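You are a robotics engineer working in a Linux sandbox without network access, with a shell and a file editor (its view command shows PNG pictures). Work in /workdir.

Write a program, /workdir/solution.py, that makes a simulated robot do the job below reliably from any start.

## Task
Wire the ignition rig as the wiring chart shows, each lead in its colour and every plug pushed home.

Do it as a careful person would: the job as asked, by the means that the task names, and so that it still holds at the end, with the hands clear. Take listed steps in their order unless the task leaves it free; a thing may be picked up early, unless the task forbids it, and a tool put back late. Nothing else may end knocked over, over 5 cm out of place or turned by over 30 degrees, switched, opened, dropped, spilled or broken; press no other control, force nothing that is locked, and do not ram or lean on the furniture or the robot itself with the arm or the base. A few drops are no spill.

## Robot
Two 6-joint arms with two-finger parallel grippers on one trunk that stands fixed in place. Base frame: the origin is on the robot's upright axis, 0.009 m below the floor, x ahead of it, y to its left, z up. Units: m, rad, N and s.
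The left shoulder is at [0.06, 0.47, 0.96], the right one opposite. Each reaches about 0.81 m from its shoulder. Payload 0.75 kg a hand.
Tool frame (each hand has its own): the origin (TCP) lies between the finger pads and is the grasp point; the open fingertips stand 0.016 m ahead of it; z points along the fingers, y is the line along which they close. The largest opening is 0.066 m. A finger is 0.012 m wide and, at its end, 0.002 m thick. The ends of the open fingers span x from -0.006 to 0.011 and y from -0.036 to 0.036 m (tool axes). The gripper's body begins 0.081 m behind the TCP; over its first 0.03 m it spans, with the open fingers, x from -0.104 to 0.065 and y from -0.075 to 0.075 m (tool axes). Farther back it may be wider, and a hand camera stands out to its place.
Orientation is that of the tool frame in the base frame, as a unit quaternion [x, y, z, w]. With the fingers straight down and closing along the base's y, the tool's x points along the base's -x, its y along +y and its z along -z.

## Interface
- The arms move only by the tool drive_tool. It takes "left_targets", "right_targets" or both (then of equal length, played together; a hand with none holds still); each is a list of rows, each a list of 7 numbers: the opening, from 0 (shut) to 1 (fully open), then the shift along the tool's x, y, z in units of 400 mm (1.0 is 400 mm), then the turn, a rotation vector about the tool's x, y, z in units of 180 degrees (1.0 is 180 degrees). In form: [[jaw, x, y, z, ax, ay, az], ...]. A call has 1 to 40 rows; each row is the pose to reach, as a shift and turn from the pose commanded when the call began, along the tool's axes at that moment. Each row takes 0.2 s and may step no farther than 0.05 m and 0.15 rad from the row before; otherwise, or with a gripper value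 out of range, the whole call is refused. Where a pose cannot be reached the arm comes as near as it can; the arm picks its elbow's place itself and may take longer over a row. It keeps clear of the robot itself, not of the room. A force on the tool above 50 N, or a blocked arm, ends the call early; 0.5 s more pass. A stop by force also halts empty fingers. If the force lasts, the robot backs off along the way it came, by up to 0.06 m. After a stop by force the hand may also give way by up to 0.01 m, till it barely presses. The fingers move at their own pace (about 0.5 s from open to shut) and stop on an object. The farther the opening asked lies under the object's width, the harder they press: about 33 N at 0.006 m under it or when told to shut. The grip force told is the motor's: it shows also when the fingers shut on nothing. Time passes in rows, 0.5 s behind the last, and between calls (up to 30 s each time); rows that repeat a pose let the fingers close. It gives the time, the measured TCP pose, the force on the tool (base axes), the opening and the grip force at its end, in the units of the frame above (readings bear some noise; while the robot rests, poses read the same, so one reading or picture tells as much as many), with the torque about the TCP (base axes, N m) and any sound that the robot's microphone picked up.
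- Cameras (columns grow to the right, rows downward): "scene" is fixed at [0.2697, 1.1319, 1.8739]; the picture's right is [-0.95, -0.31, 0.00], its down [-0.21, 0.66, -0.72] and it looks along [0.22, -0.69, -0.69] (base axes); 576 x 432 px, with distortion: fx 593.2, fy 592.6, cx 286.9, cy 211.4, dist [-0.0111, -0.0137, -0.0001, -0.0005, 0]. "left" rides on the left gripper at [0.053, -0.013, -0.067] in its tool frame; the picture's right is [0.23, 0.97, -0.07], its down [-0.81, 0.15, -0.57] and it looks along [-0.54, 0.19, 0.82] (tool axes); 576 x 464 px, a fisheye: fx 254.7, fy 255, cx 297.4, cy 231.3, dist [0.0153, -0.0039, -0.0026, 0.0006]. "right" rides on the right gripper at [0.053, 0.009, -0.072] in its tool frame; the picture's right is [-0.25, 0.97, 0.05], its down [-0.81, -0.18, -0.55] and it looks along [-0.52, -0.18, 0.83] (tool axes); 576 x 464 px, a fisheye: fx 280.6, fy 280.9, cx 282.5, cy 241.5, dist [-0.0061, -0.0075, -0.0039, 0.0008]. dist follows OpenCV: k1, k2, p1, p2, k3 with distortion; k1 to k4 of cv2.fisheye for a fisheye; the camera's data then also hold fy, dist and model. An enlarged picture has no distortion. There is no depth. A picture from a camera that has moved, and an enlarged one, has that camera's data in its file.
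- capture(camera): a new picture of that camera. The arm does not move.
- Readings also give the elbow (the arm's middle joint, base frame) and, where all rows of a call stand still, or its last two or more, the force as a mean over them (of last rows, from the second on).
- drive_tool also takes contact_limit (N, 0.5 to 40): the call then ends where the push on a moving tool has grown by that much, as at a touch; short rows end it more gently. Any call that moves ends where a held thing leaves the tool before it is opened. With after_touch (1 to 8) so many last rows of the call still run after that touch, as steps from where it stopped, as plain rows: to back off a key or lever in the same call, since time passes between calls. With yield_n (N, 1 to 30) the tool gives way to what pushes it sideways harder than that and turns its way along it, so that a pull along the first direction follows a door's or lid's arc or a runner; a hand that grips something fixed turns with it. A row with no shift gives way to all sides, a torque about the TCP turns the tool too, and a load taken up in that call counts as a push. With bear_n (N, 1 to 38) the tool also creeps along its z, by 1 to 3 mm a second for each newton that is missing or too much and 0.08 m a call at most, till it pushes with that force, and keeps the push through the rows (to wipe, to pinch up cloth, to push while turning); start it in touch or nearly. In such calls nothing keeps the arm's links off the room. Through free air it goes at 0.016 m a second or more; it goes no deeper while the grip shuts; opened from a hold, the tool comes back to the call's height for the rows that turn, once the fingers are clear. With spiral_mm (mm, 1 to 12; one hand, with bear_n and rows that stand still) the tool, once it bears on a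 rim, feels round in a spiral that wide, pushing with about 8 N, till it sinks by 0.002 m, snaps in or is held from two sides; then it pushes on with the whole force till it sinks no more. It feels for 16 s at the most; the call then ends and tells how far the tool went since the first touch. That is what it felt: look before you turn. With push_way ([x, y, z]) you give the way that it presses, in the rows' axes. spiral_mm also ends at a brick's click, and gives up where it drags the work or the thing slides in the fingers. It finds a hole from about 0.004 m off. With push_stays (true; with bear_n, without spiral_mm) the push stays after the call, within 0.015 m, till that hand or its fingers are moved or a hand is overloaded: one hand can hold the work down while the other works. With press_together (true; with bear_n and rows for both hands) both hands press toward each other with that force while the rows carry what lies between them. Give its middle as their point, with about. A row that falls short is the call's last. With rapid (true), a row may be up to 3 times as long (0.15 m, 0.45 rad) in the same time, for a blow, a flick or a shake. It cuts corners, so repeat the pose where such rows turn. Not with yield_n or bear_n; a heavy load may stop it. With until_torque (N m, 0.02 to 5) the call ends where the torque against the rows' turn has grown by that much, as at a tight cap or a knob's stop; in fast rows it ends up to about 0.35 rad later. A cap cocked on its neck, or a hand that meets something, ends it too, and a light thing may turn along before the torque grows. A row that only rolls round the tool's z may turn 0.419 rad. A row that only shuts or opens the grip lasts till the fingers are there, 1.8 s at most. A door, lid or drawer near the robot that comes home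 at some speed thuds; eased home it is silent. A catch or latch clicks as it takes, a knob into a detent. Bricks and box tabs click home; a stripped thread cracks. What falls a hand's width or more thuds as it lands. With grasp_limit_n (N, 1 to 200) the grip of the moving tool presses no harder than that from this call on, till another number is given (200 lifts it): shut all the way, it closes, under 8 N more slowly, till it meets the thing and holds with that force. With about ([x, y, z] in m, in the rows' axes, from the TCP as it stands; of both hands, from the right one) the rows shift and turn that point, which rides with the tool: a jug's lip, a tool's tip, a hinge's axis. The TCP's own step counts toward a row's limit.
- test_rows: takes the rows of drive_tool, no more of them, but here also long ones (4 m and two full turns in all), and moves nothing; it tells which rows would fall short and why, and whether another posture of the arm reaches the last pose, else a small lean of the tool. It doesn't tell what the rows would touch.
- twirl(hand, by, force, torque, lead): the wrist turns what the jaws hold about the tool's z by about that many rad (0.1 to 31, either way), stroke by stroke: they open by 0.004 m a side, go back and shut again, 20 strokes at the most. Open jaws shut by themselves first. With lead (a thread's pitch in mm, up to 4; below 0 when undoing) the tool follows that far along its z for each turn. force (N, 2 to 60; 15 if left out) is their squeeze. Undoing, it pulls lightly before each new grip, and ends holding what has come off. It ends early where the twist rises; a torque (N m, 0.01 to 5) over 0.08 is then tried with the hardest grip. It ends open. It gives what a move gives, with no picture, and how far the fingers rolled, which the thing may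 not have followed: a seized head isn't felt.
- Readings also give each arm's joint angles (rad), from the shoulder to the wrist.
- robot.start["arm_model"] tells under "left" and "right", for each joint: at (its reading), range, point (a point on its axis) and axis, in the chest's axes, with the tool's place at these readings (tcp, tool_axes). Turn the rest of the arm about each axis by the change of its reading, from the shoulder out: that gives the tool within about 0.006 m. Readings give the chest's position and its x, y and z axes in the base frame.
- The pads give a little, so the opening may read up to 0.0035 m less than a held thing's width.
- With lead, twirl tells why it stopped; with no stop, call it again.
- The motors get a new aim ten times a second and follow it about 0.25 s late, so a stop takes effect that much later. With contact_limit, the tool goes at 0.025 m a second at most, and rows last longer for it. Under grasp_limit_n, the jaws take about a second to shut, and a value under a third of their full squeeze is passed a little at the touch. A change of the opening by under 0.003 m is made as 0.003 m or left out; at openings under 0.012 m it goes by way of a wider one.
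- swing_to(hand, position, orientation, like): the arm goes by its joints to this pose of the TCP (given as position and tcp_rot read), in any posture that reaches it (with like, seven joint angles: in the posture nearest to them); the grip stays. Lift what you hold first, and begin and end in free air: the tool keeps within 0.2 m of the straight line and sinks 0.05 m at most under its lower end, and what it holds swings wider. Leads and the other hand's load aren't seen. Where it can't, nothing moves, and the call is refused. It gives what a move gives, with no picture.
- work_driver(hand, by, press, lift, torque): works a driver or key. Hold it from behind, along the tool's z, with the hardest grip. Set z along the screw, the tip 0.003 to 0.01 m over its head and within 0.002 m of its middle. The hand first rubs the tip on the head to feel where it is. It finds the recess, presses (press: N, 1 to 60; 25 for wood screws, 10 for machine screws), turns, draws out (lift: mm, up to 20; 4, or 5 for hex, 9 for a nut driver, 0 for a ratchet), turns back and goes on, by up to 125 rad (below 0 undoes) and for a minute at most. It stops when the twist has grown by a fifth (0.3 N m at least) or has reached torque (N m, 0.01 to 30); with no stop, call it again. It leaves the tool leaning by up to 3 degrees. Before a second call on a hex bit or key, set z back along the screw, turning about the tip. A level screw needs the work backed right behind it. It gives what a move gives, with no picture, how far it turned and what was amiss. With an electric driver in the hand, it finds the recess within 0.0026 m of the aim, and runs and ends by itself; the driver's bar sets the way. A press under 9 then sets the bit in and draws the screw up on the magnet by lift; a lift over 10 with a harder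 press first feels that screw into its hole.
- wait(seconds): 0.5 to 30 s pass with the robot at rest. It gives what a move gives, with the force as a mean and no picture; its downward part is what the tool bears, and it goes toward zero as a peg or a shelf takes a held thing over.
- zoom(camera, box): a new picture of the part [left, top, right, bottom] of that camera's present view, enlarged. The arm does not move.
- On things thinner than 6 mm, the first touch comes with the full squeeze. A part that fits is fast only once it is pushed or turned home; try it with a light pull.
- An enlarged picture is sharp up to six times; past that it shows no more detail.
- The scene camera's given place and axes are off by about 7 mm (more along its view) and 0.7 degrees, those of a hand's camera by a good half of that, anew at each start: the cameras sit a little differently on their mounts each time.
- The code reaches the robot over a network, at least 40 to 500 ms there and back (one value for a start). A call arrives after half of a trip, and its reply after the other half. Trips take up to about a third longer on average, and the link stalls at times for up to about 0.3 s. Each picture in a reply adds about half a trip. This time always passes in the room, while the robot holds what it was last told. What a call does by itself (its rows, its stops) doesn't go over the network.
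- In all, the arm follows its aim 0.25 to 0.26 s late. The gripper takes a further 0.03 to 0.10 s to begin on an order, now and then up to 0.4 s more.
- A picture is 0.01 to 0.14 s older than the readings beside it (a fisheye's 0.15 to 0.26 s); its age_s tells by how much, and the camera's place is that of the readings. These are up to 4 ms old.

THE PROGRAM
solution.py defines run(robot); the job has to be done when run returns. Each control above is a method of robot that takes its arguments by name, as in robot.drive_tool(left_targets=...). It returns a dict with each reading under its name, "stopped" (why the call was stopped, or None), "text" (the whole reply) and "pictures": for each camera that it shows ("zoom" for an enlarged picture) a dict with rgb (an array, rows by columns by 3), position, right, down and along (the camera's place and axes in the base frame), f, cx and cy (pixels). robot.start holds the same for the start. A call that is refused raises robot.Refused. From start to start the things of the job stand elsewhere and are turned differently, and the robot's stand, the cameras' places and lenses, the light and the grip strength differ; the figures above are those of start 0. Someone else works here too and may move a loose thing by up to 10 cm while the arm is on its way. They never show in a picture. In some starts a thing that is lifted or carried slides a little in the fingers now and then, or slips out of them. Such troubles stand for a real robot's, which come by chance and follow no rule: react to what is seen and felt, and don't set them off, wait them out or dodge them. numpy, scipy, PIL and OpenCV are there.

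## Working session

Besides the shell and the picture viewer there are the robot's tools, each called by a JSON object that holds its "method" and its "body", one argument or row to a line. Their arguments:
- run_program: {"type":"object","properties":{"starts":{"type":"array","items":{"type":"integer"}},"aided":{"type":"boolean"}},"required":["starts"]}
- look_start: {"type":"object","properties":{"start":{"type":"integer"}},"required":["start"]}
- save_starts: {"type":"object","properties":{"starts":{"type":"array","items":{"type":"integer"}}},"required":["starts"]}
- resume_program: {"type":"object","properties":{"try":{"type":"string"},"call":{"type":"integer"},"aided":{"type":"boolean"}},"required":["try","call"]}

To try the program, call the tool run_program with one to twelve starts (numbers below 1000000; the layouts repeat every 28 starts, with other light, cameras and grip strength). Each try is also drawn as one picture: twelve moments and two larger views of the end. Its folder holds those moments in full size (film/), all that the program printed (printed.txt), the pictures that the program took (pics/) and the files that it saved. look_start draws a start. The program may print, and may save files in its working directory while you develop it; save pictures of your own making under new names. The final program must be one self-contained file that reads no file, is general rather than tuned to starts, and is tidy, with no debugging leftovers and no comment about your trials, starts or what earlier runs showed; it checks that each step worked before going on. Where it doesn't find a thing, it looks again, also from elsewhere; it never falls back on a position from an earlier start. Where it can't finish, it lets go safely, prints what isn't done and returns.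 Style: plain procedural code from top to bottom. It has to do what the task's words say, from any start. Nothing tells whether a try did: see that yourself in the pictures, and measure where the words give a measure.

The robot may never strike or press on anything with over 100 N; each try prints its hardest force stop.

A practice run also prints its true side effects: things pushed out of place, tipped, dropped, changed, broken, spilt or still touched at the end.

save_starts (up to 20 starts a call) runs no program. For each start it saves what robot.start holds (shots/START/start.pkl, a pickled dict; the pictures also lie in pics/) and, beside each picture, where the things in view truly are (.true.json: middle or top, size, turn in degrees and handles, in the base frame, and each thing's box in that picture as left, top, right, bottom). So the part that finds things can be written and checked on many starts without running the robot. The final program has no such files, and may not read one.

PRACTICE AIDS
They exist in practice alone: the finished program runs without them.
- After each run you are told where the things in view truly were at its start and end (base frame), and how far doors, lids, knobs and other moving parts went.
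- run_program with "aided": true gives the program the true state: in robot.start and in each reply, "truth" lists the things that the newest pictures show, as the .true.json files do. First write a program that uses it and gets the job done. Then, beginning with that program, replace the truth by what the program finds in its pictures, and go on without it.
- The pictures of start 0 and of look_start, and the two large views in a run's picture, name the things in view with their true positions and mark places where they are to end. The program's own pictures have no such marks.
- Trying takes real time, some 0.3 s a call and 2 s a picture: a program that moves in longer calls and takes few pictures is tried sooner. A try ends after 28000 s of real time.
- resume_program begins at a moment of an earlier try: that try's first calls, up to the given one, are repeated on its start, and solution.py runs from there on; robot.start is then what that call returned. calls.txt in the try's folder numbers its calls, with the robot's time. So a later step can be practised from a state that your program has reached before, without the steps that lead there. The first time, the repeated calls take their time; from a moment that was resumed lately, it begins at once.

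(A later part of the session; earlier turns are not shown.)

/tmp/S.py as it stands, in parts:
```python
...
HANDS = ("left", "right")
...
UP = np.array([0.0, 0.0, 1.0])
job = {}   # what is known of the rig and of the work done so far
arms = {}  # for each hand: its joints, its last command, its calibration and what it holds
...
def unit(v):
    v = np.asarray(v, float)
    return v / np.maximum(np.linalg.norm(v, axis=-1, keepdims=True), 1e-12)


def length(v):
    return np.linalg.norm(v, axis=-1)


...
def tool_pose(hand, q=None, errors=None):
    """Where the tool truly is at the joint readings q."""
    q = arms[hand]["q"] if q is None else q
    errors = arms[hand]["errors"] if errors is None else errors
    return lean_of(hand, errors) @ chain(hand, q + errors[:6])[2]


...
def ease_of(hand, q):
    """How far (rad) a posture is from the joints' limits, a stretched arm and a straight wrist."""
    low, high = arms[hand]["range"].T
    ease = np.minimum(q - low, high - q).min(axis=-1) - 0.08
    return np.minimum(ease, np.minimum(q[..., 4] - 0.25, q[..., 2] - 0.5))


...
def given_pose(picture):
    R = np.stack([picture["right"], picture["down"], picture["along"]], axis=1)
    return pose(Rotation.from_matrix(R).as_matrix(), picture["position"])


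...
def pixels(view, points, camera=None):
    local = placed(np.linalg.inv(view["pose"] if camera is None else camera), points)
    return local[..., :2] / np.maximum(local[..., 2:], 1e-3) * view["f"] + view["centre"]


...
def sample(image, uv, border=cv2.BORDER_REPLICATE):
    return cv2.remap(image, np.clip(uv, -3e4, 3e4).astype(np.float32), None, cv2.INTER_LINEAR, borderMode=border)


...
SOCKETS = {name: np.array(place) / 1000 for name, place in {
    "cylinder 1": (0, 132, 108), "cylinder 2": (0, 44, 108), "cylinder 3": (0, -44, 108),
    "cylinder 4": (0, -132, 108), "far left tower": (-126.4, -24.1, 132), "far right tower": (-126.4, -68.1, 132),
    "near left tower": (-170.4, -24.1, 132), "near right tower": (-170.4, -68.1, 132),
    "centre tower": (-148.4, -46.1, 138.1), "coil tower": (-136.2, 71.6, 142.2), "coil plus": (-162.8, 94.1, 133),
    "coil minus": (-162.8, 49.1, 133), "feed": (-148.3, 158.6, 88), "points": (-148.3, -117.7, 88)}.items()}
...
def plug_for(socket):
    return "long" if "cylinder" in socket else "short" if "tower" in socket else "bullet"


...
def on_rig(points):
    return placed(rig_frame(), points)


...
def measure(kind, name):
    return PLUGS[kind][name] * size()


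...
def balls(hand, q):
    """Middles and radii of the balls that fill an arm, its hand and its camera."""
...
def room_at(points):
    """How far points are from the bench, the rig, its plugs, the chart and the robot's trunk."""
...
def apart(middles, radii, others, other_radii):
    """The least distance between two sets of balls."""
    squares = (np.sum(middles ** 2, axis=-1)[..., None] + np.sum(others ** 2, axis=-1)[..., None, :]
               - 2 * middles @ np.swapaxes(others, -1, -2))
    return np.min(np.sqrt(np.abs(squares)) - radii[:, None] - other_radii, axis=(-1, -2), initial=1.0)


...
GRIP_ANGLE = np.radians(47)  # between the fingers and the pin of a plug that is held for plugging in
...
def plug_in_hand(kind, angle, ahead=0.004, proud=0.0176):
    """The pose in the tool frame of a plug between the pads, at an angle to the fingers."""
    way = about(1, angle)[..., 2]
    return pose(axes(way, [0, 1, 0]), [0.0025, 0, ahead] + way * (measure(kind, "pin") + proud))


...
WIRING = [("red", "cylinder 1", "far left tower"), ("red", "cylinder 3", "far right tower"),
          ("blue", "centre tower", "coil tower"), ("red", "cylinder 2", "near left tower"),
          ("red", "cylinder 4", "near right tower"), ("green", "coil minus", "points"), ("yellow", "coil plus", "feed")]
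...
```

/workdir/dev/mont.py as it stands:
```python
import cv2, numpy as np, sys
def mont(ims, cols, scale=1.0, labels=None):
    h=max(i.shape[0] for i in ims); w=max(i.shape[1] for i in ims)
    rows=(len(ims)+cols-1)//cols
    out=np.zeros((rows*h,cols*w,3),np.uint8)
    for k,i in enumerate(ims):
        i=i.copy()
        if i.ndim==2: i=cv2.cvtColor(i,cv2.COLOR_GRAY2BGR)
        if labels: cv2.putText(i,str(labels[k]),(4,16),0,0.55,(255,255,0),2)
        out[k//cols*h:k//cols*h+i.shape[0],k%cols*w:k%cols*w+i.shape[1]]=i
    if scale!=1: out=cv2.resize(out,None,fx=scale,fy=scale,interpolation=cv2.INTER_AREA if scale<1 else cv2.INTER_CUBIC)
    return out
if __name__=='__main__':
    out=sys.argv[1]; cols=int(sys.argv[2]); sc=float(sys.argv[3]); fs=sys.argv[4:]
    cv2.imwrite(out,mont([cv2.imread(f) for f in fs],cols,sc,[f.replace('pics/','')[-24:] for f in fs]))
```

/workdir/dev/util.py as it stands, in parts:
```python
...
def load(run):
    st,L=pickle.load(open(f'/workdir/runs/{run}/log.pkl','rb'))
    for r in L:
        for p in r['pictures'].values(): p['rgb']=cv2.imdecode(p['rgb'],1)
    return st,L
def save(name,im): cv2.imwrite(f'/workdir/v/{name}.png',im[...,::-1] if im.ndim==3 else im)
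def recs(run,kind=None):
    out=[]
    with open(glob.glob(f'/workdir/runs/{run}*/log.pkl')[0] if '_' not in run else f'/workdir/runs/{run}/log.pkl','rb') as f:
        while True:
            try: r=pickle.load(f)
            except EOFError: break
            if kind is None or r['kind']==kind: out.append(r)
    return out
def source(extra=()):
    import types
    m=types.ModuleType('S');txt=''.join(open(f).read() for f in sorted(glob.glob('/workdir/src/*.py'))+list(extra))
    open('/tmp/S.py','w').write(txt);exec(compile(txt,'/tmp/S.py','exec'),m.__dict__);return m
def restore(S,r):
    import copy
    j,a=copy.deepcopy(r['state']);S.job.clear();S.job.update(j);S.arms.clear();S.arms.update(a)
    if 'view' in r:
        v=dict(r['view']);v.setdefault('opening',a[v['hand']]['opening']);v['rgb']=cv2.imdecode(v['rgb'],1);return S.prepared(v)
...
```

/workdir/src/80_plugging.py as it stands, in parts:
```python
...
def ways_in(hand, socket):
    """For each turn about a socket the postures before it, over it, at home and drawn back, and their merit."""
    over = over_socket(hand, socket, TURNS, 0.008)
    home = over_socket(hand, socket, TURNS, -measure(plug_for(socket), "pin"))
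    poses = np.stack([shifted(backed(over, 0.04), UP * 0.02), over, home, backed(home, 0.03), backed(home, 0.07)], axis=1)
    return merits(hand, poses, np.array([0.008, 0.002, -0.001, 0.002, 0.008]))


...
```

```bash
cd /workdir; cut -c1-300 runs/019_start18/log.txt | grep -v steer
```

```text
[82 184s r33]  hold left fit 0.53 39.6 -0.2 25.8 phi 65.8 open 20.8
[83 184s r35]  hold right fit 0.53 31.9 0.9 24.8 phi 51.6 open 16.0
[83 184s r35] 46
[86 190s r45]  hold left fit 0.83 39.9 -0.6 25.3 phi 65.8 open 22.0
[87 190s r46]   mouth -0.4 -0.4 -0.5 3 True
[95 198s r62] MARK in
[96 200s r64]   bear 5 -> 0.7 -0.3 -3.4 F -1.7 -0.6 6.2 tilt 0.2 0.0
[97 201s r67]   bear 9 -> 0.8 -0.4 -8.4 F 5.2 -3.4 6.9 tilt 0.2 0.3
[98 203s r70]   bear 9 -> 0.8 -0.4 -11.0 F 1.4 -2.3 10.3 tilt 0.1 0.0
[99 204s r72]   bear 11 -> 1.1 -0.2 -12.5 F -0.6 -0.7 13.5 tilt 0.5 -0.0
[100 206s r75]   bear 12 -> -0.0 -0.2 -17.5 F -1.1 -1.4 11.5 tilt 0.1 0.0
[101 210s r85]   twist 0.1 -0.3 0.1 -19.9 8.9 -2.3 9.1 -0.2 0.1
[102 210s r87]  hold left fit 0.55 39.6 -0.3 25.6 phi 65.3 open 22.0
[102 210s r87]    -> 0.0 -0.2 -19.8 0.2 -0.3
[103 212s r90]   bear 12 -> 0.1 -0.3 -20.0 F 0.5 0.6 15.8 tilt 0.3 -0.3
[104 216s r98]   twist 0.1 0.2 -0.3 -22.5 5.7 -2.4 13.4 0.2 -0.1
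[105 216s r100]  hold left fit 0.55 39.6 -0.3 25.6 phi 65.3 open 22.0
[105 216s r100]    -> 0.2 -0.3 -22.5 0.2 -0.1
[106 218s r103]   bear 12 -> 0.3 -0.3 -22.6 F 2.3 -0.1 14.9 tilt 0.3 -0.1
[107 222s r112]   twist 0.1 0.3 -0.1 -26.9 4.0 0.1 13.0 -0.0 -0.1
[108 222s r114] the plug in the left hand is not seen
[110 222s r117] 34
[113 228s r128]  hold right fit 0.91 33.1 0.8 23.1 phi 55.1 open 16.8
[114 228s r130]   mouth 1.1 1.8 1.1 15 True
[122 238s r147]   bear 1.5 -> 0.3 0.0 -3.5 F -2.5 -6.8 4.9 tilt 0.1 0.2
[122 238s r147] MARK in
[123 239s r150]   bear 5 -> 0.1 0.6 -5.1 F -0.8 0.4 8.5 tilt 0.4 0.1
[124 240s r152]   bear 9 -> -0.2 0.1 -9.7 F 0.0 -0.5 9.5 tilt 0.2 -0.2
[125 242s r154]   bear 9 -> -0.2 0.2 -10.0 F 0.2 0.0 12.5 tilt 0.2 -0.2
[126 243s r157]   bear 11 -> 0.6 0.5 -10.4 F -1.0 -0.6 14.5 tilt 0.3 0.1
[127 245s r159]   bear 12 -> 0.1 0.2 -10.5 F 0.8 4.8 16.5 tilt 0.3 0.2
[128 249s r170]   twist 0.1 -0.2 0.6 -11.9 2.4 6.0 15.9 0.0 0.2
[129 249s r171]  hold right fit 0.67 33.3 0.5 22.7 phi 56.0 open 16.8
[129 249s r171]    -> -0.6 0.1 -11.8 -0.8 -0.6
[130 250s r174]   bear 12 -> -0.2 0.6 -12.0 F 1.2 3.6 17.9 tilt 0.2 -0.0
[131 254s r185]   twist 0.1 -0.1 0.3 -13.7 3.0 6.0 15.2 0.0 0.3
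[132 254s r186]  hold right fit 0.63 33.5 0.3 22.1 phi 57.0 open 16.8
[132 254s r186]    -> -0.6 0.0 -13.6 -0.8 -0.3
[133 256s r189]   bear 12 -> 0.0 0.2 -13.6 F 0.2 3.6 17.4 tilt 0.2 -0.1
[134 260s r199] TEXT ['heard: snap']
[134 260s r199]   twist 0.1 -0.2 0.2 -15.9 2.8 6.6 14.8 -0.0 0.3
[135 260s r200]  hold right fit 0.65 33.4 0.1 22.2 phi 56.5 open 16.8
[135 260s r200]    -> -0.0 0.0 -15.8 0.5 0.1
[136 262s r203]   bear 16 -> -0.2 0.2 -15.9 F 0.5 4.5 19.6 tilt 0.4 0.1
[137 266s r214]   twist 0.1 1.3 1.4 -17.3 2.5 6.3 19.8 -0.3 0.9
[138 266s r215]  hold right fit 0.64 33.5 -0.5 19.7 phi 56.1 open 15.8
[138 266s r215]    -> -0.6 0.3 -16.1 0.2 0.4
[139 268s r218]   bear 16 -> -0.5 0.3 -16.1 F -3.4 -1.0 21.2 tilt 0.2 0.2
[140 272s r229]   twist 0.1 1.3 1.0 -16.9 4.5 8.6 18.9 -0.0 0.8
[141 272s r231]  hold right fit 0.61 33.7 -0.8 17.6 phi 55.5 open 15.0
[141 272s r231]    -> -0.4 0.3 -15.9 0.7 0.3
[142 274s r233]   bear 20 -> -0.3 0.3 -16.0 F -4.1 -5.1 25.1 tilt 0.4 -0.0
[143 278s r244]   twist 0.1 0.8 0.8 -17.4 3.2 7.2 23.4 -0.2 0.6
[144 278s r245]  hold right fit 0.61 33.5 -0.7 15.7 phi 54.9 open 14.5
[144 278s r245]    -> -0.6 0.5 -16.1 0.5 0.3
[145 279s r249]   bear 20 -> -0.5 0.5 -16.1 F -0.3 2.8 25.5 tilt 0.4 0.1
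[146 283s r260]   twist 0.1 0.9 0.8 -17.4 2.8 7.9 23.9 -0.0 0.7
[147 283s r261]  hold right fit 0.59 33.4 -0.8 13.8 phi 54.6 open 14.0
[147 283s r261]    -> -0.5 0.3 -16.2 0.3 0.2
[148 286s r265]   bear 24 -> -0.5 0.5 -16.3 F -1.1 4.1 27.7 tilt 0.2 0.2
[149 286s r267]  hold right fit 0.59 33.4 -0.9 13.8 phi 54.6 open 14.0
[149 286s r267]    -> -0.5 0.4 -16.3 0.3 0.2
[150 288s r270]   bear 28 -> -0.4 0.3 -16.4 F -3.0 -6.9 31.8 tilt 0.3 0.0
[151 288s r272]  hold right fit 0.59 33.3 -0.8 13.7 phi 54.5 open 14.0
[151 288s r272]    -> -0.4 0.4 -16.3 0.3 0.2
[152 290s r276]   bear 32 -> -0.5 0.6 -16.3 F -2.0 -5.1 36.9 tilt 0.3 0.2
[153 290s r277]  hold right fit 0.61 33.3 -0.7 13.7 phi 54.6 open 14.0
[153 290s r277]    -> -0.6 0.6 -16.3 0.2 0.3
[154 292s r280]   bear 0 -> -0.4 -0.0 -16.0 F -4.8 -8.8 5.3 tilt 0.2 0.1
[156 292s r281] END real 281 cpu 9
```

```bash
cd /workdir
cat > dev/t1.py <<'E'
from util import *
for r in recs('019_start18','call'):
    if r['n'] in(133,134): print({k:v for k,v in r['reply'].items() if not k.startswith(('left','right','chest'))})
R=pickle.load(open('rigs.pkl','rb'))
print({k:np.round(v,2).tolist() for k,v in R.items()} if isinstance(R,dict) else np.round(R,2))
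E
cd dev; python3 t1.py; cd ..; python3 dev/mont.py v/m.png 3 .8 runs/019_start18/film/11*.png $(ls runs/019_start18/pics/*zoom.png | tail -19 | head -5)
```

```text
{'stopped': None, 'time_s': 256.2}
{'stopped': None, 'time_s': 260.3, 'heard': 'snap'}
{0: [0.59, 0.0, 0.74, -0.28, 0.99], 1: [0.6, 0.11, 0.74, 0.14, 0.98], 2: [0.59, -0.07, 0.74, -0.17, 0.99], 3: [0.58, 0.1, 0.74, 0.14, 1.06], 4: [0.58, 0.11, 0.74, 0.03, 1.01], 5: [0.53, -0.02, 0.74, -0.21, 1.01], 6: [0.55, 0.04, 0.74, 0.17, 1.04], 7: [0.57, -0.1, 0.74, -0.24, 0.93], 8: [0.56, -0.07, 0.74, -0.17, 0.98], 9: [0.55, -0.01, 0.74, 0.21, 0.91], 10: [0.56, -0.13, 0.74, -0.14, 1.04], 11: [0.53, -0.06, 0.74, 0.17, 0.98], 12: [0.6, -0.04, 0.74, 0.1, 1.04], 13: [0.57, -0.04, 0.74, -0.07, 0.93], 14: [0.59, -0.0, 0.74, 0.14, 0.99], 15: [0.58, -0.04, 0.74, 0.14, 1.02], 16: [0.49, 0.08, 0.74, 0.07, 0.94], 17: [0.55, -0.09, 0.74, 0.03, 1.04], 18: [0.58, 0.07, 0.74, 0.1, 1.06], 19: [0.55, 0.07, 0.74, 0.03, 1.02], 20: [0.59, 0.0, 0.74, -0.21, 0.99], 21: [0.52, -0.01, 0.74, -0.17, 0.96], 22: [0.55, 0.25, 0.74, 0.21, 1.04], 23: [0.59, -0.11, 0.74, -0.17, 1.06], 24: [0.57, -0.03, 0.74, -0.14, 0.98], 25: [0.57, -0.03, 0.74, -0.07, 0.94], 26: [0.61, -0.16, 0.74, -0.1, 0.96], 27: [0.59, -0.07, 0.74, -0.24, 0.93], 28: [0.58, -0.02, 0.74, -0.24, 0.99], 29: [0.62, 0.09, 0.74, 0.1, 0.98], 30: [0.6, -0.09, 0.74, -0.17, 0.99], 31: [0.59, 0.12, 0.74, 0.14, 1.06], 56: [0.58, -0.02, 0.74, -0.28, 0.99], 57: [0.59, 0.13, 0.74, 0.1, 0.98], 84: [0.6, -0.01, 0.74, -0.24, 0.99], 85: [0.59, 0.1, 0.74, 0.14, 0.98]}
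```

View /workdir/v/m.png

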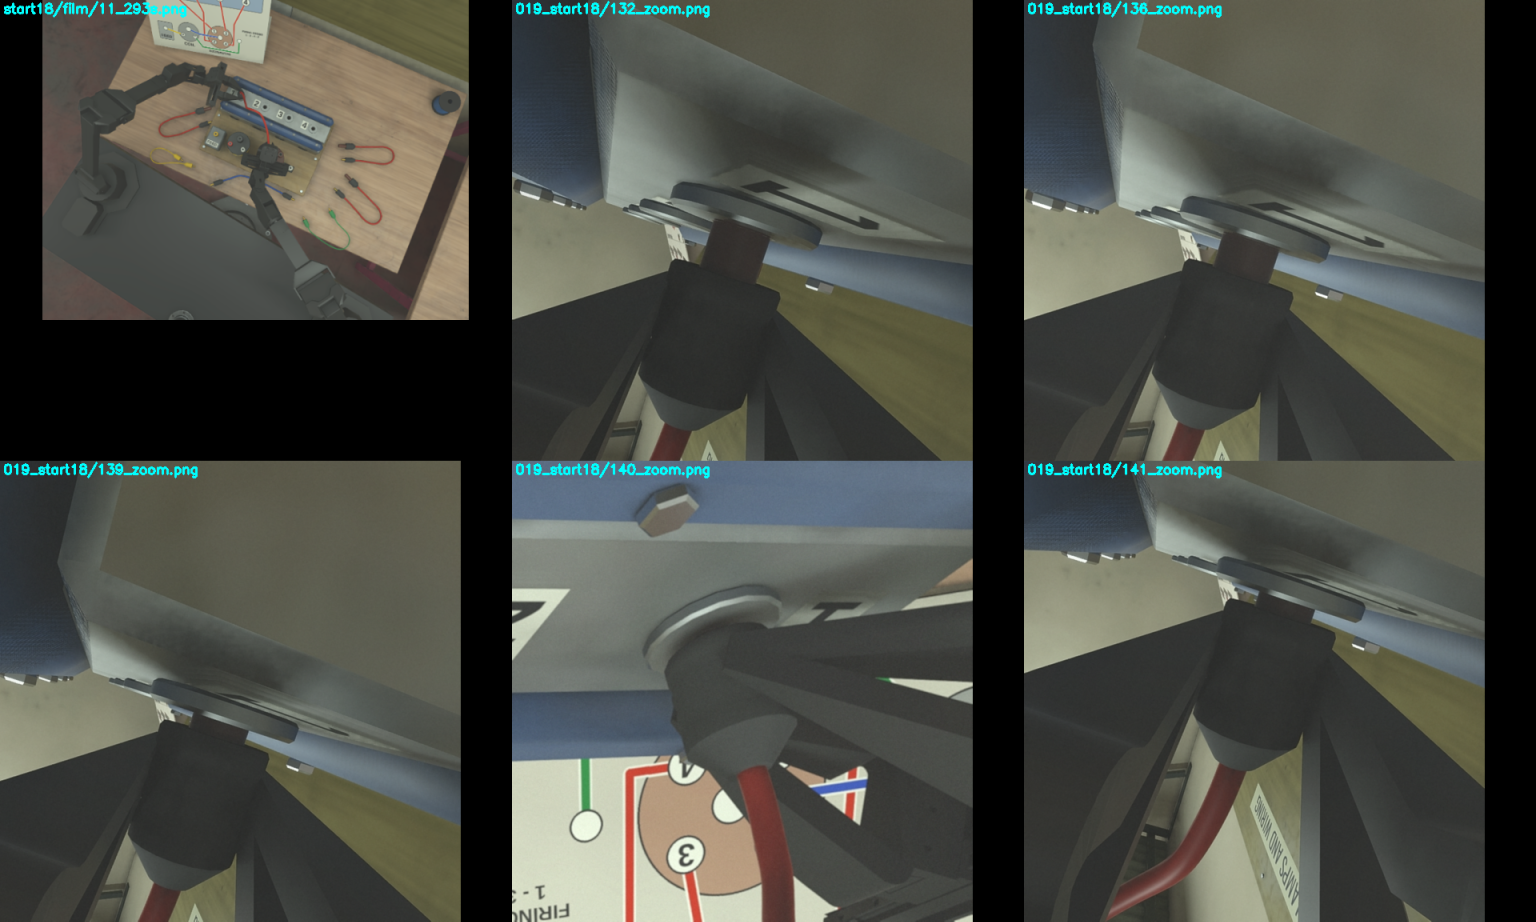

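```bash
cd /workdir && cat > dev/t1.py <<'E'
from util import *
import json
S=source()
R=pickle.load(open('rigs.pkl','rb'));ims=[]
for s in (18,4,7,12,15,20):
    st=pickle.load(open(f'../shots/{s}/start.pkl','rb'));p=st['pictures']['scene']
    v=dict(f=p['f'],centre=np.array([p['cx'],p['cy']]),pose=S.given_pose(p))
    S.job['rig']=np.array(R[s]);X,Y=np.meshgrid(np.arange(.25,-.45,-.002),np.arange(.6,-.6,-.002),indexing='ij')
    P=S.on_rig(np.dstack([X,Y,X*0+.008]))
    im=S.sample(p['rgb'],S.pixels(v,P));im=np.clip(im*1.5,0,255).astype(np.uint8)
    for k in range(0,600,50): im[::4,k]=255
    for k in range(25,350,50): im[k,::4]=255
    ims.append(im)
save('m',np.vstack([np.hstack(ims[k:k+2]) for k in (0,2,4)]))
E
cd dev; python3 t1.py
```

```text
(no output)
```

View /workdir/v/m.png

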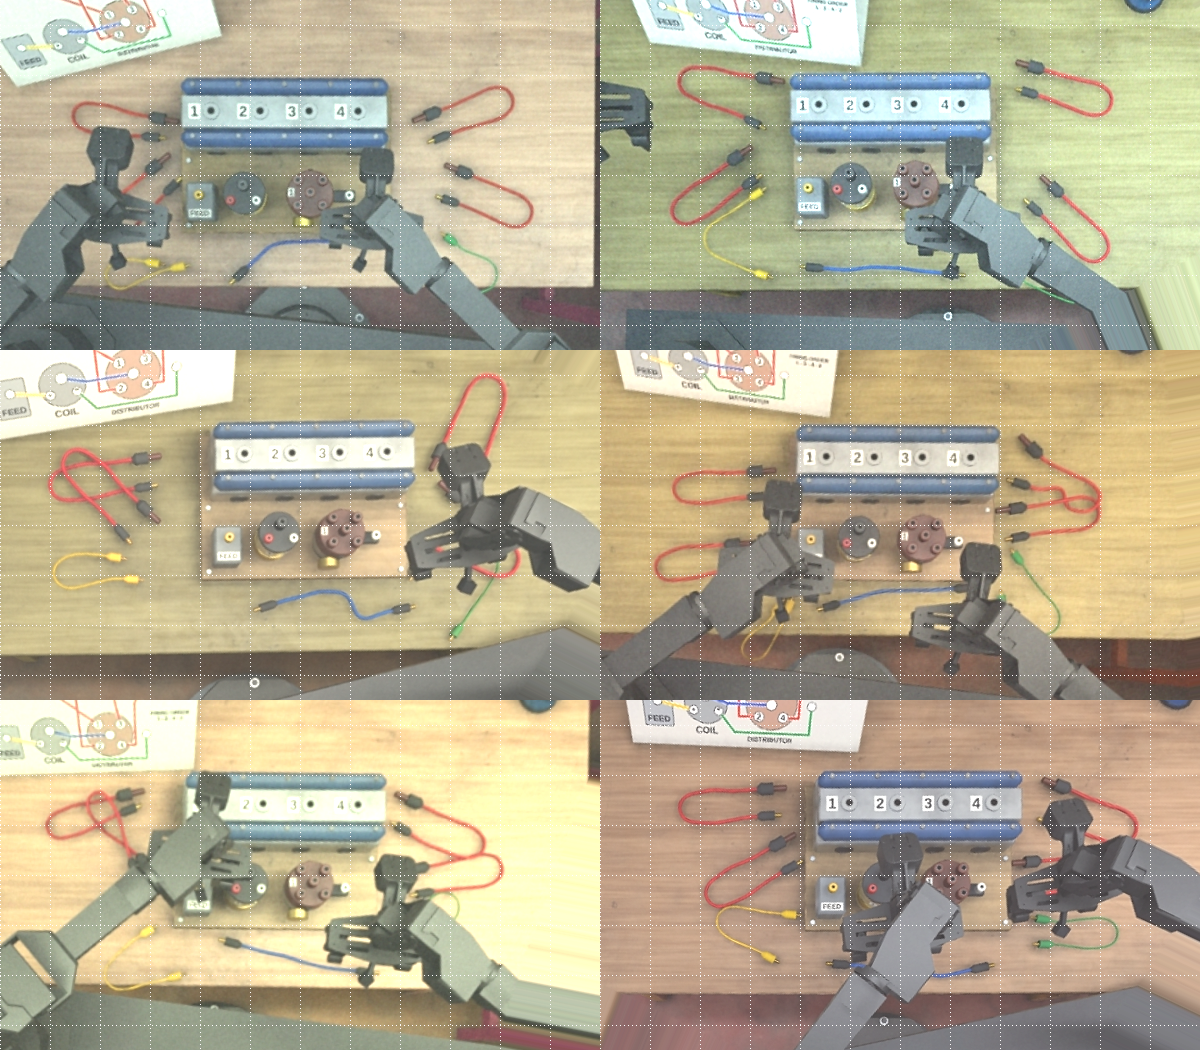

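```bash
cd /workdir && cat > dev/plan0.py <<'E'
LENGTHS = {"red": 0.32, "blue": 0.245, "yellow": 0.255, "green": 0.255}
GRIP_ANGLES = np.radians([38, 47, 56, 65])
def arch(colour,a,b):
    a, b = (SOCKETS[name] + UP * 0.033 for name in (a,b))
    t = np.linspace(0, 1, 25)[:, None]
    curves = a + (b - a) * t * t * (3 - 2 * t) + UP * t * (1 - t) * np.linspace(0, 0.7, 40)[:, None, None]
    return on_rig(curves[np.abs(length(np.diff(curves, axis=1)).sum(axis=1) - LENGTHS[colour]).argmin()])
def table():
    out={}
    for n,(colour,*pair) in enumerate(WIRING):
        for socket,partner in (pair,pair[::-1]):
            kind=plug_for(socket)
            for hand in HANDS:
                rows=[]
                for angle in GRIP_ANGLES:
                    arms[hand].update(jaw=0,opening=2*measure(kind,'radius')+.004,holds=dict(kind=kind,pose=plug_in_hand(kind,angle)))
                    job.update(plugged={},leads=np.zeros((0,3)))
                    q,base=ways_in(hand,socket)
                    T=tool_pose(hand,q[:,2]);base=base-1.2-3*(angle-GRIP_ANGLE)**2*5+np.where(T[:,:3,0]@unit(on_rig(SOCKETS[partner])-on_rig(SOCKETS[socket]))<.55,0,-np.inf)
                    ok=np.isfinite(base);hard=np.full((7,48),.02);soft=np.full((7,48),.03)
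                    m,r=balls(hand,q[ok])
                    for j,w in enumerate(WIRING):
                        if j==n or not ok.any(): continue
                        job['plugged']=dict.fromkeys(w[1:])
                        hard[j,ok]=((room_at(m)-r).min(axis=-1)-np.array([0.008, 0.002, -0.001, 0.002, 0.008])).min(axis=1)
                        soft[j,ok]=apart(m,r,arch(*w),.004).min(axis=1)
                    az=np.degrees(np.arctan2(T[:,1,2],T[:,0,2])-job['rig'][3])
                    rows.append((base,hard,soft,az,np.full(48,angle),ease_of(hand,q).min(axis=1)))
                out[hand,socket]=[np.concatenate(x,axis=-1) for x in zip(*rows)]
    return out
def plan(tab,same):
    best={frozenset():(0,[])}
    for size_ in range(7):
        for done,(tot,steps) in [i for i in best.items() if len(i[0])==size_]:
            for n,(colour,a,b) in enumerate(WIRING):
                if n in done: continue
                d=list(done);val={}
                for h in HANDS:
                    for s in (a,b):
                        base,hard,soft,az,ang,ease=tab[h,s]
                        hd=hard[d].min(axis=0,initial=.02);sf=soft[d].min(axis=0,initial=.03)
                        m=base+np.where(hd>0,-1.5*.005/(np.abs(hd)+.005),-np.inf)+100*(np.minimum(soft[d],.025)-.025).sum(axis=0)
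                        m=m.reshape(-1,48);m=np.minimum(m,np.minimum(np.roll(m,1,1),np.roll(m,-1,1))).ravel()
                        k=m.argmax();val[h,s]=(m[k],'%s:%s a%d z%d e%.2f h%d s%d'%(h[0].upper(),''.join(w[0] for w in s.split())+('s' if s=='points' else ''),np.degrees(ang[k])+.5,az[k],ease[k],hd[k]*1000,sf[k]*1000))
                for ha in HANDS:
                    for hb in HANDS:
                        v=tot-np.exp(-val[ha,a][0]/2)-np.exp(-val[hb,b][0]/2)-(ha==hb)*(same if colour=='red' else np.inf)
                        key=done|{n}
                        if v>best.get(key,(-np.inf,))[0]: best[key]=(v,steps+[(val[ha,a],val[hb,b])])
    return best.get(frozenset(range(7)))
E
cat > dev/t1.py <<'E'
from util import *
import time
S=source(['/workdir/dev/plan0.py'])
r=[r for r in recs('010','mark')][0];restore(S,r);S.job.update(sockets=[],leads=np.zeros((0,3)),span=.25)
for h in S.HANDS: S.arms[h]['errors']*=0
R=pickle.load(open('rigs.pkl','rb'))
for s in (0,57,31,9,16,12,23,26):
    S.job['rig']=np.array(R[s]);t=time.time();tab=S.table();t1=time.time()-t
    for same in (np.inf,.3):
        p=S.plan(tab,same);print(s,np.round(R[s],2),same,'%.1f'%t1,p and round(p[0],2))
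        if p: print('    ',' | '.join('%s, %s'%(a[1],b[1]) for a,b in p[1]))
E
cd dev; python3 t1.py
```

```text
0 [ 0.59  0.    0.74 -0.28  0.99] inf 5.8 None
0 [ 0.59  0.    0.74 -0.28  0.99] 0.3 5.8 None
57 [0.59 0.13 0.74 0.1  0.98] inf 5.1 None
57 [0.59 0.13 0.74 0.1  0.98] 0.3 5.1 None
31 [0.59 0.12 0.74 0.14 1.06] inf 4.6 None
31 [0.59 0.12 0.74 0.14 1.06] 0.3 4.6 None
9 [ 0.55 -0.01  0.74  0.21  0.91] inf 5.5 None
9 [ 0.55 -0.01  0.74  0.21  0.91] 0.3 5.5 None
16 [0.49 0.08 0.74 0.07 0.94] inf 6.1 None
16 [0.49 0.08 0.74 0.07 0.94] 0.3 6.1 None
12 [ 0.6  -0.04  0.74  0.1   1.04] inf 4.6 None
12 [ 0.6  -0.04  0.74  0.1   1.04] 0.3 4.6 None
23 [ 0.59 -0.11  0.74 -0.17  1.06] inf 4.5 None
23 [ 0.59 -0.11  0.74 -0.17  1.06] 0.3 4.5 None
26 [ 0.61 -0.16  0.74 -0.1   0.96] inf 4.3 None
26 [ 0.61 -0.16  0.74 -0.1   0.96] 0.3 4.3 None
```

```bash
cd /workdir && cat > dev/t2.py <<'E'
from util import *
import time
S=source(['/workdir/dev/plan0.py'])
r=[r for r in recs('010','mark')][0];restore(S,r);S.job.update(sockets=[],leads=np.zeros((0,3)),span=.25)
for h in S.HANDS: S.arms[h]['errors']*=0
R=pickle.load(open('rigs.pkl','rb'))
for s in (0,):
    S.job['rig']=np.array(R[s]);t=time.time();tab=S.table()
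    for k,v in tab.items():
        ok=np.isfinite(v[0]);print(k,ok.reshape(4,48).sum(1),(ok&(v[1]>0)).sum(1))
E
cd dev; python3 t2.py
```

```text
('left', 'cylinder 1') [10 14 11  6] [41 41 36 41 41 41 39]
('right', 'cylinder 1') [0 0 0 0] [0 0 0 0 0 0 0]
('left', 'far left tower') [15 15 13 14] [57 56 15 20 44 52 54]
('right', 'far left tower') [17 17 14 17] [65 28  8 42 45 65 65]
('left', 'cylinder 3') [0 5 2 0] [4 7 4 7 7 7 7]
('right', 'cylinder 3') [ 8 14  6  2] [29 30 27 30 22 30 30]
('left', 'far right tower') [16 17 15 13] [38 61  2 40 28 56 61]
('right', 'far right tower') [19 19 18 21] [77 77 53 73 48 77 77]
('left', 'centre tower') [12 11 17 15] [50 55 55 16 28 52 53]
('right', 'centre tower') [19 18 18 20] [75 42 75 63 23 75 75]
('left', 'coil tower') [20 17 20 21] [78 78 78 75 78 64 60]
('right', 'coil tower') [0 0 6 5] [ 9 11 11 11 11  6 11]
('left', 'cylinder 2') [5 9 6 1] [21 21 13 21 21 19 21]
('right', 'cylinder 2') [0 0 2 0] [1 0 1 2 2 2 2]
('left', 'near left tower') [21 18 18 17] [74 74 70 74 72 71 70]
('right', 'near left tower') [19 17 17 19] [68 56 33 72 34 72 72]
('left', 'cylinder 4') [0 0 0 0] [0 0 0 0 0 0 0]
('right', 'cylinder 4') [15 14 15 17] [61 57 60 61 61 60 61]
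('left', 'near right tower') [20 18 18 17] [69 73 47 42 73 67 72]
('right', 'near right tower') [17 14 16 22] [69 65 69 69 69 69 69]
('left', 'coil minus') [21 18 19 22] [80 80 57 79 80 80 54]
('right', 'coil minus') [0 1 3 5] [9 9 9 8 9 9 9]
('left', 'points') [6 6 5 5] [22 22 22 20 17 22 22]
('right', 'points') [23 19 19 18] [79 79 79 77 74 79 79]
('left', 'coil plus') [15 11 11 11] [48 48 48 46 48 41 48]
('right', 'coil plus') [0 6 8 3] [16 17 10 12 17  7 17]
('left', 'feed') [19 18 19 18] [74 74 71 74 74 70 74]
('right', 'feed') [0 0 0 0] [0 0 0 0 0 0 0]
```

```bash
cd /workdir/dev && sed -i "s/-(ha==hb)\*(same if colour=='red' else np.inf)/-(ha==hb)*(same if colour=='red' else 100)/" plan0.py && sed -i 's/for same in (np.inf,.3)/for same in (100,.3)/' t1.py && python3 t1.py
```

```text
0 [ 0.59  0.    0.74 -0.28  0.99] 100 5.8 -16.05
     R:cp a47 z68 e0.16 h20 s30, L:f a47 z23 e0.42 h20 s30 | L:c2 a47 z-51 e0.20 h8 s5, R:nlt a47 z30 e0.47 h6 s30 | L:c1 a47 z-59 e0.20 h8 s30, R:flt a47 z113 e0.35 h6 s20 | R:c3 a47 z83 e0.29 h8 s30, L:frt a56 z23 e0.19 h7 s22 | R:ct a47 z38 e0.32 h3 s5, L:ct a47 z-74 e0.58 h2 s-19 | R:c4 a47 z91 e0.45 h8 s30, L:nrt a47 z23 e0.32 h3 s10 | L:cm a56 z16 e0.58 h6 s13, R:ps a56 z23 e0.51 h6 s30
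0 [ 0.59  0.    0.74 -0.28  0.99] 0.3 5.8 -13.54
     R:cp a47 z68 e0.16 h20 s30, L:f a47 z23 e0.42 h20 s30 | L:c2 a47 z-51 e0.20 h8 s5, R:nlt a47 z30 e0.47 h6 s30 | L:c1 a47 z-59 e0.20 h8 s30, R:flt a47 z113 e0.35 h6 s20 | R:ct a47 z121 e0.41 h5 s9, L:ct a47 z-74 e0.58 h2 s-19 | R:c3 a47 z83 e0.29 h8 s30, R:frt a47 z128 e0.34 h6 s14 | R:c4 a47 z91 e0.45 h8 s30, L:nrt a47 z23 e0.32 h3 s10 | L:cm a56 z16 e0.58 h6 s13, R:ps a56 z23 e0.51 h6 s30
57 [0.59 0.13 0.74 0.1  0.98] 100 5.2 -111.7
     L:c3 a47 z-73 e0.32 h20 s30, R:frt a47 z16 e0.35 h20 s30 | L:c1 a47 z16 e0.54 h7 s30, R:flt a56 z16 e0.23 h6 s14 | R:ct a38 z39 e0.37 h5 s6, L:ct a47 z9 e0.64 h6 s30 | L:c2 a47 z-73 e0.45 h7 s-16, R:nlt a47 z24 e0.35 h2 s8 | R:c4 a47 z39 e0.16 h7 s30, L:nrt a47 z16 e0.36 h1 s8 | L:cp a47 z9 e0.62 h4 s12, L:f a47 z9 e0.47 h5 s30 | L:cm a47 z9 e0.69 h5 s12, R:ps a47 z84 e0.38 h5 s27
57 [0.59 0.13 0.74 0.1  0.98] 0.3 5.2 -111.53
     L:c3 a47 z-73 e0.32 h20 s30, R:frt a47 z16 e0.35 h20 s30 | L:c1 a47 z16 e0.54 h7 s30, L:flt a47 z-5 e0.53 h6 s20 | R:ct a38 z39 e0.37 h5 s6, L:ct a47 z9 e0.64 h6 s30 | L:c2 a47 z-73 e0.45 h7 s-16, R:nlt a47 z24 e0.35 h2 s8 | R:c4 a47 z39 e0.16 h7 s30, L:nrt a47 z16 e0.36 h1 s8 | L:cp a47 z9 e0.62 h4 s12, L:f a47 z9 e0.47 h5 s30 | L:cm a47 z9 e0.69 h5 s12, R:ps a47 z84 e0.38 h5 s27
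31 [0.59 0.12 0.74 0.14 1.06] 100 4.7 -12.55
     L:c3 a47 z-15 e0.31 h20 s30, R:frt a47 z6 e0.40 h20 s30 | L:c1 a47 z14 e0.55 h8 s30, R:flt a47 z6 e0.25 h6 s17 | R:ct a38 z37 e0.36 h5 s9, L:ct a47 z0 e0.57 h6 s30 | R:cp a56 z44 e0.10 h6 s15, L:f a47 z14 e0.60 h5 s30 | L:c2 a47 z-67 e0.31 h8 s-19, R:nlt a47 z14 e0.41 h2 s9 | R:c4 a47 z44 e0.22 h8 s30, L:nrt a47 z6 e0.38 h1 s9 | L:cm a47 z7 e0.73 h5 s15, R:ps a47 z82 e0.46 h5 s30
31 [0.59 0.12 0.74 0.14 1.06] 0.3 4.7 -12.42
     L:c3 a47 z-15 e0.31 h20 s30, R:frt a47 z6 e0.40 h20 s30 | L:c1 a47 z14 e0.55 h8 s30, R:flt a47 z6 e0.25 h6 s17 | R:ct a38 z37 e0.36 h5 s9, L:ct a47 z0 e0.57 h6 s30 | R:c4 a47 z44 e0.22 h8 s30, L:nrt a47 z-22 e0.44 h3 s10 | R:cp a56 z44 e0.10 h6 s15, L:f a47 z14 e0.60 h5 s30 | L:c2 a47 z-67 e0.31 h8 s-19, L:nlt a47 z-22 e0.37 h4 s12 | L:cm a47 z7 e0.73 h5 s15, R:ps a47 z82 e0.46 h5 s30
9 [ 0.55 -0.01  0.74  0.21  0.91] 100 5.5 -12.97
     L:c3 a47 z-56 e0.14 h20 s30, R:frt a47 z-12 e0.53 h20 s30 | L:c1 a47 z-4 e0.44 h7 s30, R:flt a47 z-19 e0.48 h6 s18 | R:ct a47 z-34 e0.46 h4 s7, L:ct a47 z-19 e0.55 h6 s30 | R:c4 a47 z63 e0.37 h7 s30, L:nrt a47 z-34 e0.26 h3 s6 | L:c2 a38 z-79 e0.32 h7 s-15, R:nlt a47 z-34 e0.44 h5 s10 | L:cm a47 z-26 e0.47 h5 s11, R:ps a47 z78 e0.54 h5 s27 | R:cp a47 z-12 e0.31 h3 s10, L:f a47 z-4 e0.59 h5 s30
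9 [ 0.55 -0.01  0.74  0.21  0.91] 0.3 5.5 -11.45
     L:c2 a47 z-87 e0.32 h20 s30, R:nlt a47 z-4 e0.49 h20 s30 | L:c1 a47 z-94 e0.45 h7 s30, R:flt a47 z107 e0.33 h6 s15 | R:ct a47 z115 e0.36 h3 s6, L:ct a47 z-19 e0.55 h6 s30 | R:c3 a47 z63 e0.30 h7 s30, R:frt a47 z70 e0.43 h1 s7 | R:c4 a47 z63 e0.37 h7 s30, R:nrt a56 z70 e0.45 h2 s7 | L:cm a47 z-26 e0.47 h5 s11, R:ps a47 z78 e0.54 h5 s27 | R:cp a47 z-12 e0.31 h3 s10, L:f a47 z-4 e0.59 h5 s30
16 [0.49 0.08 0.74 0.07 0.94] 100 6.0 -12.23
     L:c1 a47 z18 e0.63 h20 s30, R:flt a47 z10 e0.45 h20 s30 | R:c3 a47 z78 e0.27 h7 s30, L:frt a47 z10 e0.38 h6 s19 | L:ct a47 z-26 e0.36 h3 s7, R:ct a56 z26 e0.29 h6 s30 | R:cp a56 z33 e0.29 h6 s12, L:f a47 z11 e0.64 h5 s30 | L:c2 a47 z-124 e0.29 h7 s-14, R:nlt a47 z18 e0.49 h1 s7 | R:c4 a47 z78 e0.43 h7 s30, L:nrt a47 z18 e0.34 h1 s8 | L:cm a47 z10 e0.72 h4 s11, R:ps a56 z108 e0.48 h6 s30
16 [0.49 0.08 0.74 0.07 0.94] 0.3 6.0 -10.77
     L:c2 a47 z-86 e0.49 h20 s30, R:nlt a47 z18 e0.49 h20 s30 | L:c1 a47 z-86 e0.58 h7 s30, R:flt a47 z108 e0.38 h6 s17 | R:ct a47 z123 e0.35 h4 s8, L:ct a47 z-11 e0.46 h6 s30 | R:cp a56 z18 e0.15 h4 s11, L:f a47 z11 e0.64 h5 s30 | R:c3 a47 z78 e0.27 h7 s30, R:frt a47 z123 e0.34 h5 s11 | R:c4 a47 z78 e0.43 h7 s30, L:nrt a47 z18 e0.34 h1 s8 | L:cm a47 z10 e0.72 h4 s11, R:ps a56 z108 e0.48 h6 s30
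12 [ 0.6  -0.04  0.74  0.1   1.04] 100 4.6 -12.13
     R:c3 a47 z1 e0.30 h20 s30, L:frt a47 z-58 e0.18 h20 s30 | L:c1 a47 z-5 e0.35 h8 s30, R:flt a47 z-20 e0.46 h6 s23 | R:ct a47 z-36 e0.45 h5 s10, L:ct a47 z-13 e0.53 h6 s30 | R:c4 a47 z61 e0.37 h8 s30, L:nrt a47 z-43 e0.23 h3 s8 | L:c2 a47 z-65 e0.18 h8 s-19, R:nlt a47 z-28 e0.48 h5 s13 | L:cm a47 z-5 e0.42 h5 s14, R:ps a47 z84 e0.61 h5 s29 | R:cp a47 z1 e0.35 h5 s14, L:f a47 z1 e0.58 h5 s30
12 [ 0.6  -0.04  0.74  0.1   1.04] 0.3 4.6 -8.38
     L:c2 a47 z-35 e0.21 h20 s30, R:nlt a47 z-5 e0.59 h20 s30 | L:c1 a47 z-5 e0.35 h8 s30, R:flt a47 z106 e0.37 h6 s21 | R:ct a47 z114 e0.41 h5 s9, L:ct a47 z-13 e0.53 h6 s30 | R:c3 a47 z61 e0.27 h8 s30, R:frt a47 z114 e0.35 h4 s12 | R:c4 a47 z61 e0.37 h8 s30, R:nrt a47 z69 e0.33 h3 s11 | L:cm a47 z-5 e0.42 h5 s14, R:ps a47 z84 e0.61 h5 s29 | R:cp a47 z1 e0.35 h5 s14, L:f a47 z1 e0.58 h5 s30
23 [ 0.59 -0.11  0.74 -0.17  1.06] 100 4.7 -29.85
     R:c3 a47 z2 e0.44 h20 s30, L:frt a56 z-65 e0.14 h20 s30 | L:c1 a47 z-19 e0.20 h8 s30, R:flt a47 z-20 e0.46 h6 s24 | R:c2 a56 z10 e0.23 h8 s-20, L:nlt a47 z-19 e0.33 h6 s25 | R:ct a56 z32 e0.17 h3 s7, L:ct a47 z-4 e0.47 h6 s30 | R:c4 a47 z77 e0.52 h8 s30, L:nrt a56 z-20 e0.19 h2 s10 | R:cp a47 z17 e0.41 h5 s14, L:f a47 z10 e0.50 h5 s30 | L:cm a47 z2 e0.40 h5 s15, R:ps a47 z100 e0.60 h5 s27
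23 [ 0.59 -0.11  0.74 -0.17  1.06] 0.3 4.7 -7.61
     R:c2 a47 z70 e0.30 h20 s30, L:nlt a47 z-19 e0.33 h20 s30 | L:c1 a47 z-19 e0.20 h8 s30, R:flt a47 z122 e0.48 h6 s23 | R:ct a47 z129 e0.53 h6 s10, L:ct a47 z-4 e0.47 h6 s30 | R:cp a47 z17 e0.41 h5 s14, L:f a47 z10 e0.50 h5 s30 | R:c3 a47 z85 e0.40 h8 s30, R:frt a47 z130 e0.50 h6 s17 | R:c4 a47 z77 e0.52 h8 s30, R:nrt a47 z17 e0.38 h3 s11 | L:cm a47 z2 e0.40 h5 s15, R:ps a47 z100 e0.60 h5 s27
26 [ 0.61 -0.16  0.74 -0.1   0.96] 100 4.3 -310.16
     R:c1 a47 z20 e0.14 h20 s30, R:flt a47 z-1 e0.50 h20 s30 | R:c2 a47 z88 e0.18 h7 s18, L:nlt a56 z-69 e0.11 h6 s20 | R:ct a47 z126 e0.49 h5 s9, L:ct a47 z-23 e0.27 h6 s30 | R:c3 a47 z73 e0.43 h7 s30, R:frt a47 z126 e0.45 h6 s12 | R:c4 a47 z73 e0.50 h7 s30, R:nrt a56 z73 e0.42 h2 s8 | L:cm a47 z-31 e0.29 h5 s12, R:ps a47 z81 e0.50 h5 s27 | R:cp a47 z-16 e0.33 h5 s13, L:f a47 z-1 e0.33 h5 s30
26 [ 0.61 -0.16  0.74 -0.1   0.96] 0.3 4.3 -10.66
     R:c1 a47 z20 e0.14 h20 s30, R:flt a47 z-1 e0.50 h20 s30 | R:ct a47 z126 e0.49 h5 s9, L:ct a47 z-23 e0.27 h6 s30 | R:c2 a47 z88 e0.18 h7 s18, R:nlt a47 z-31 e0.56 h5 s11 | R:c3 a47 z73 e0.43 h7 s30, R:frt a47 z126 e0.45 h6 s12 | R:c4 a47 z73 e0.50 h7 s30, R:nrt a56 z73 e0.42 h2 s8 | L:cm a47 z-31 e0.29 h5 s12, R:ps a47 z81 e0.50 h5 s27 | R:cp a47 z-16 e0.33 h5 s13, L:f a47 z-1 e0.33 h5 s30
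```

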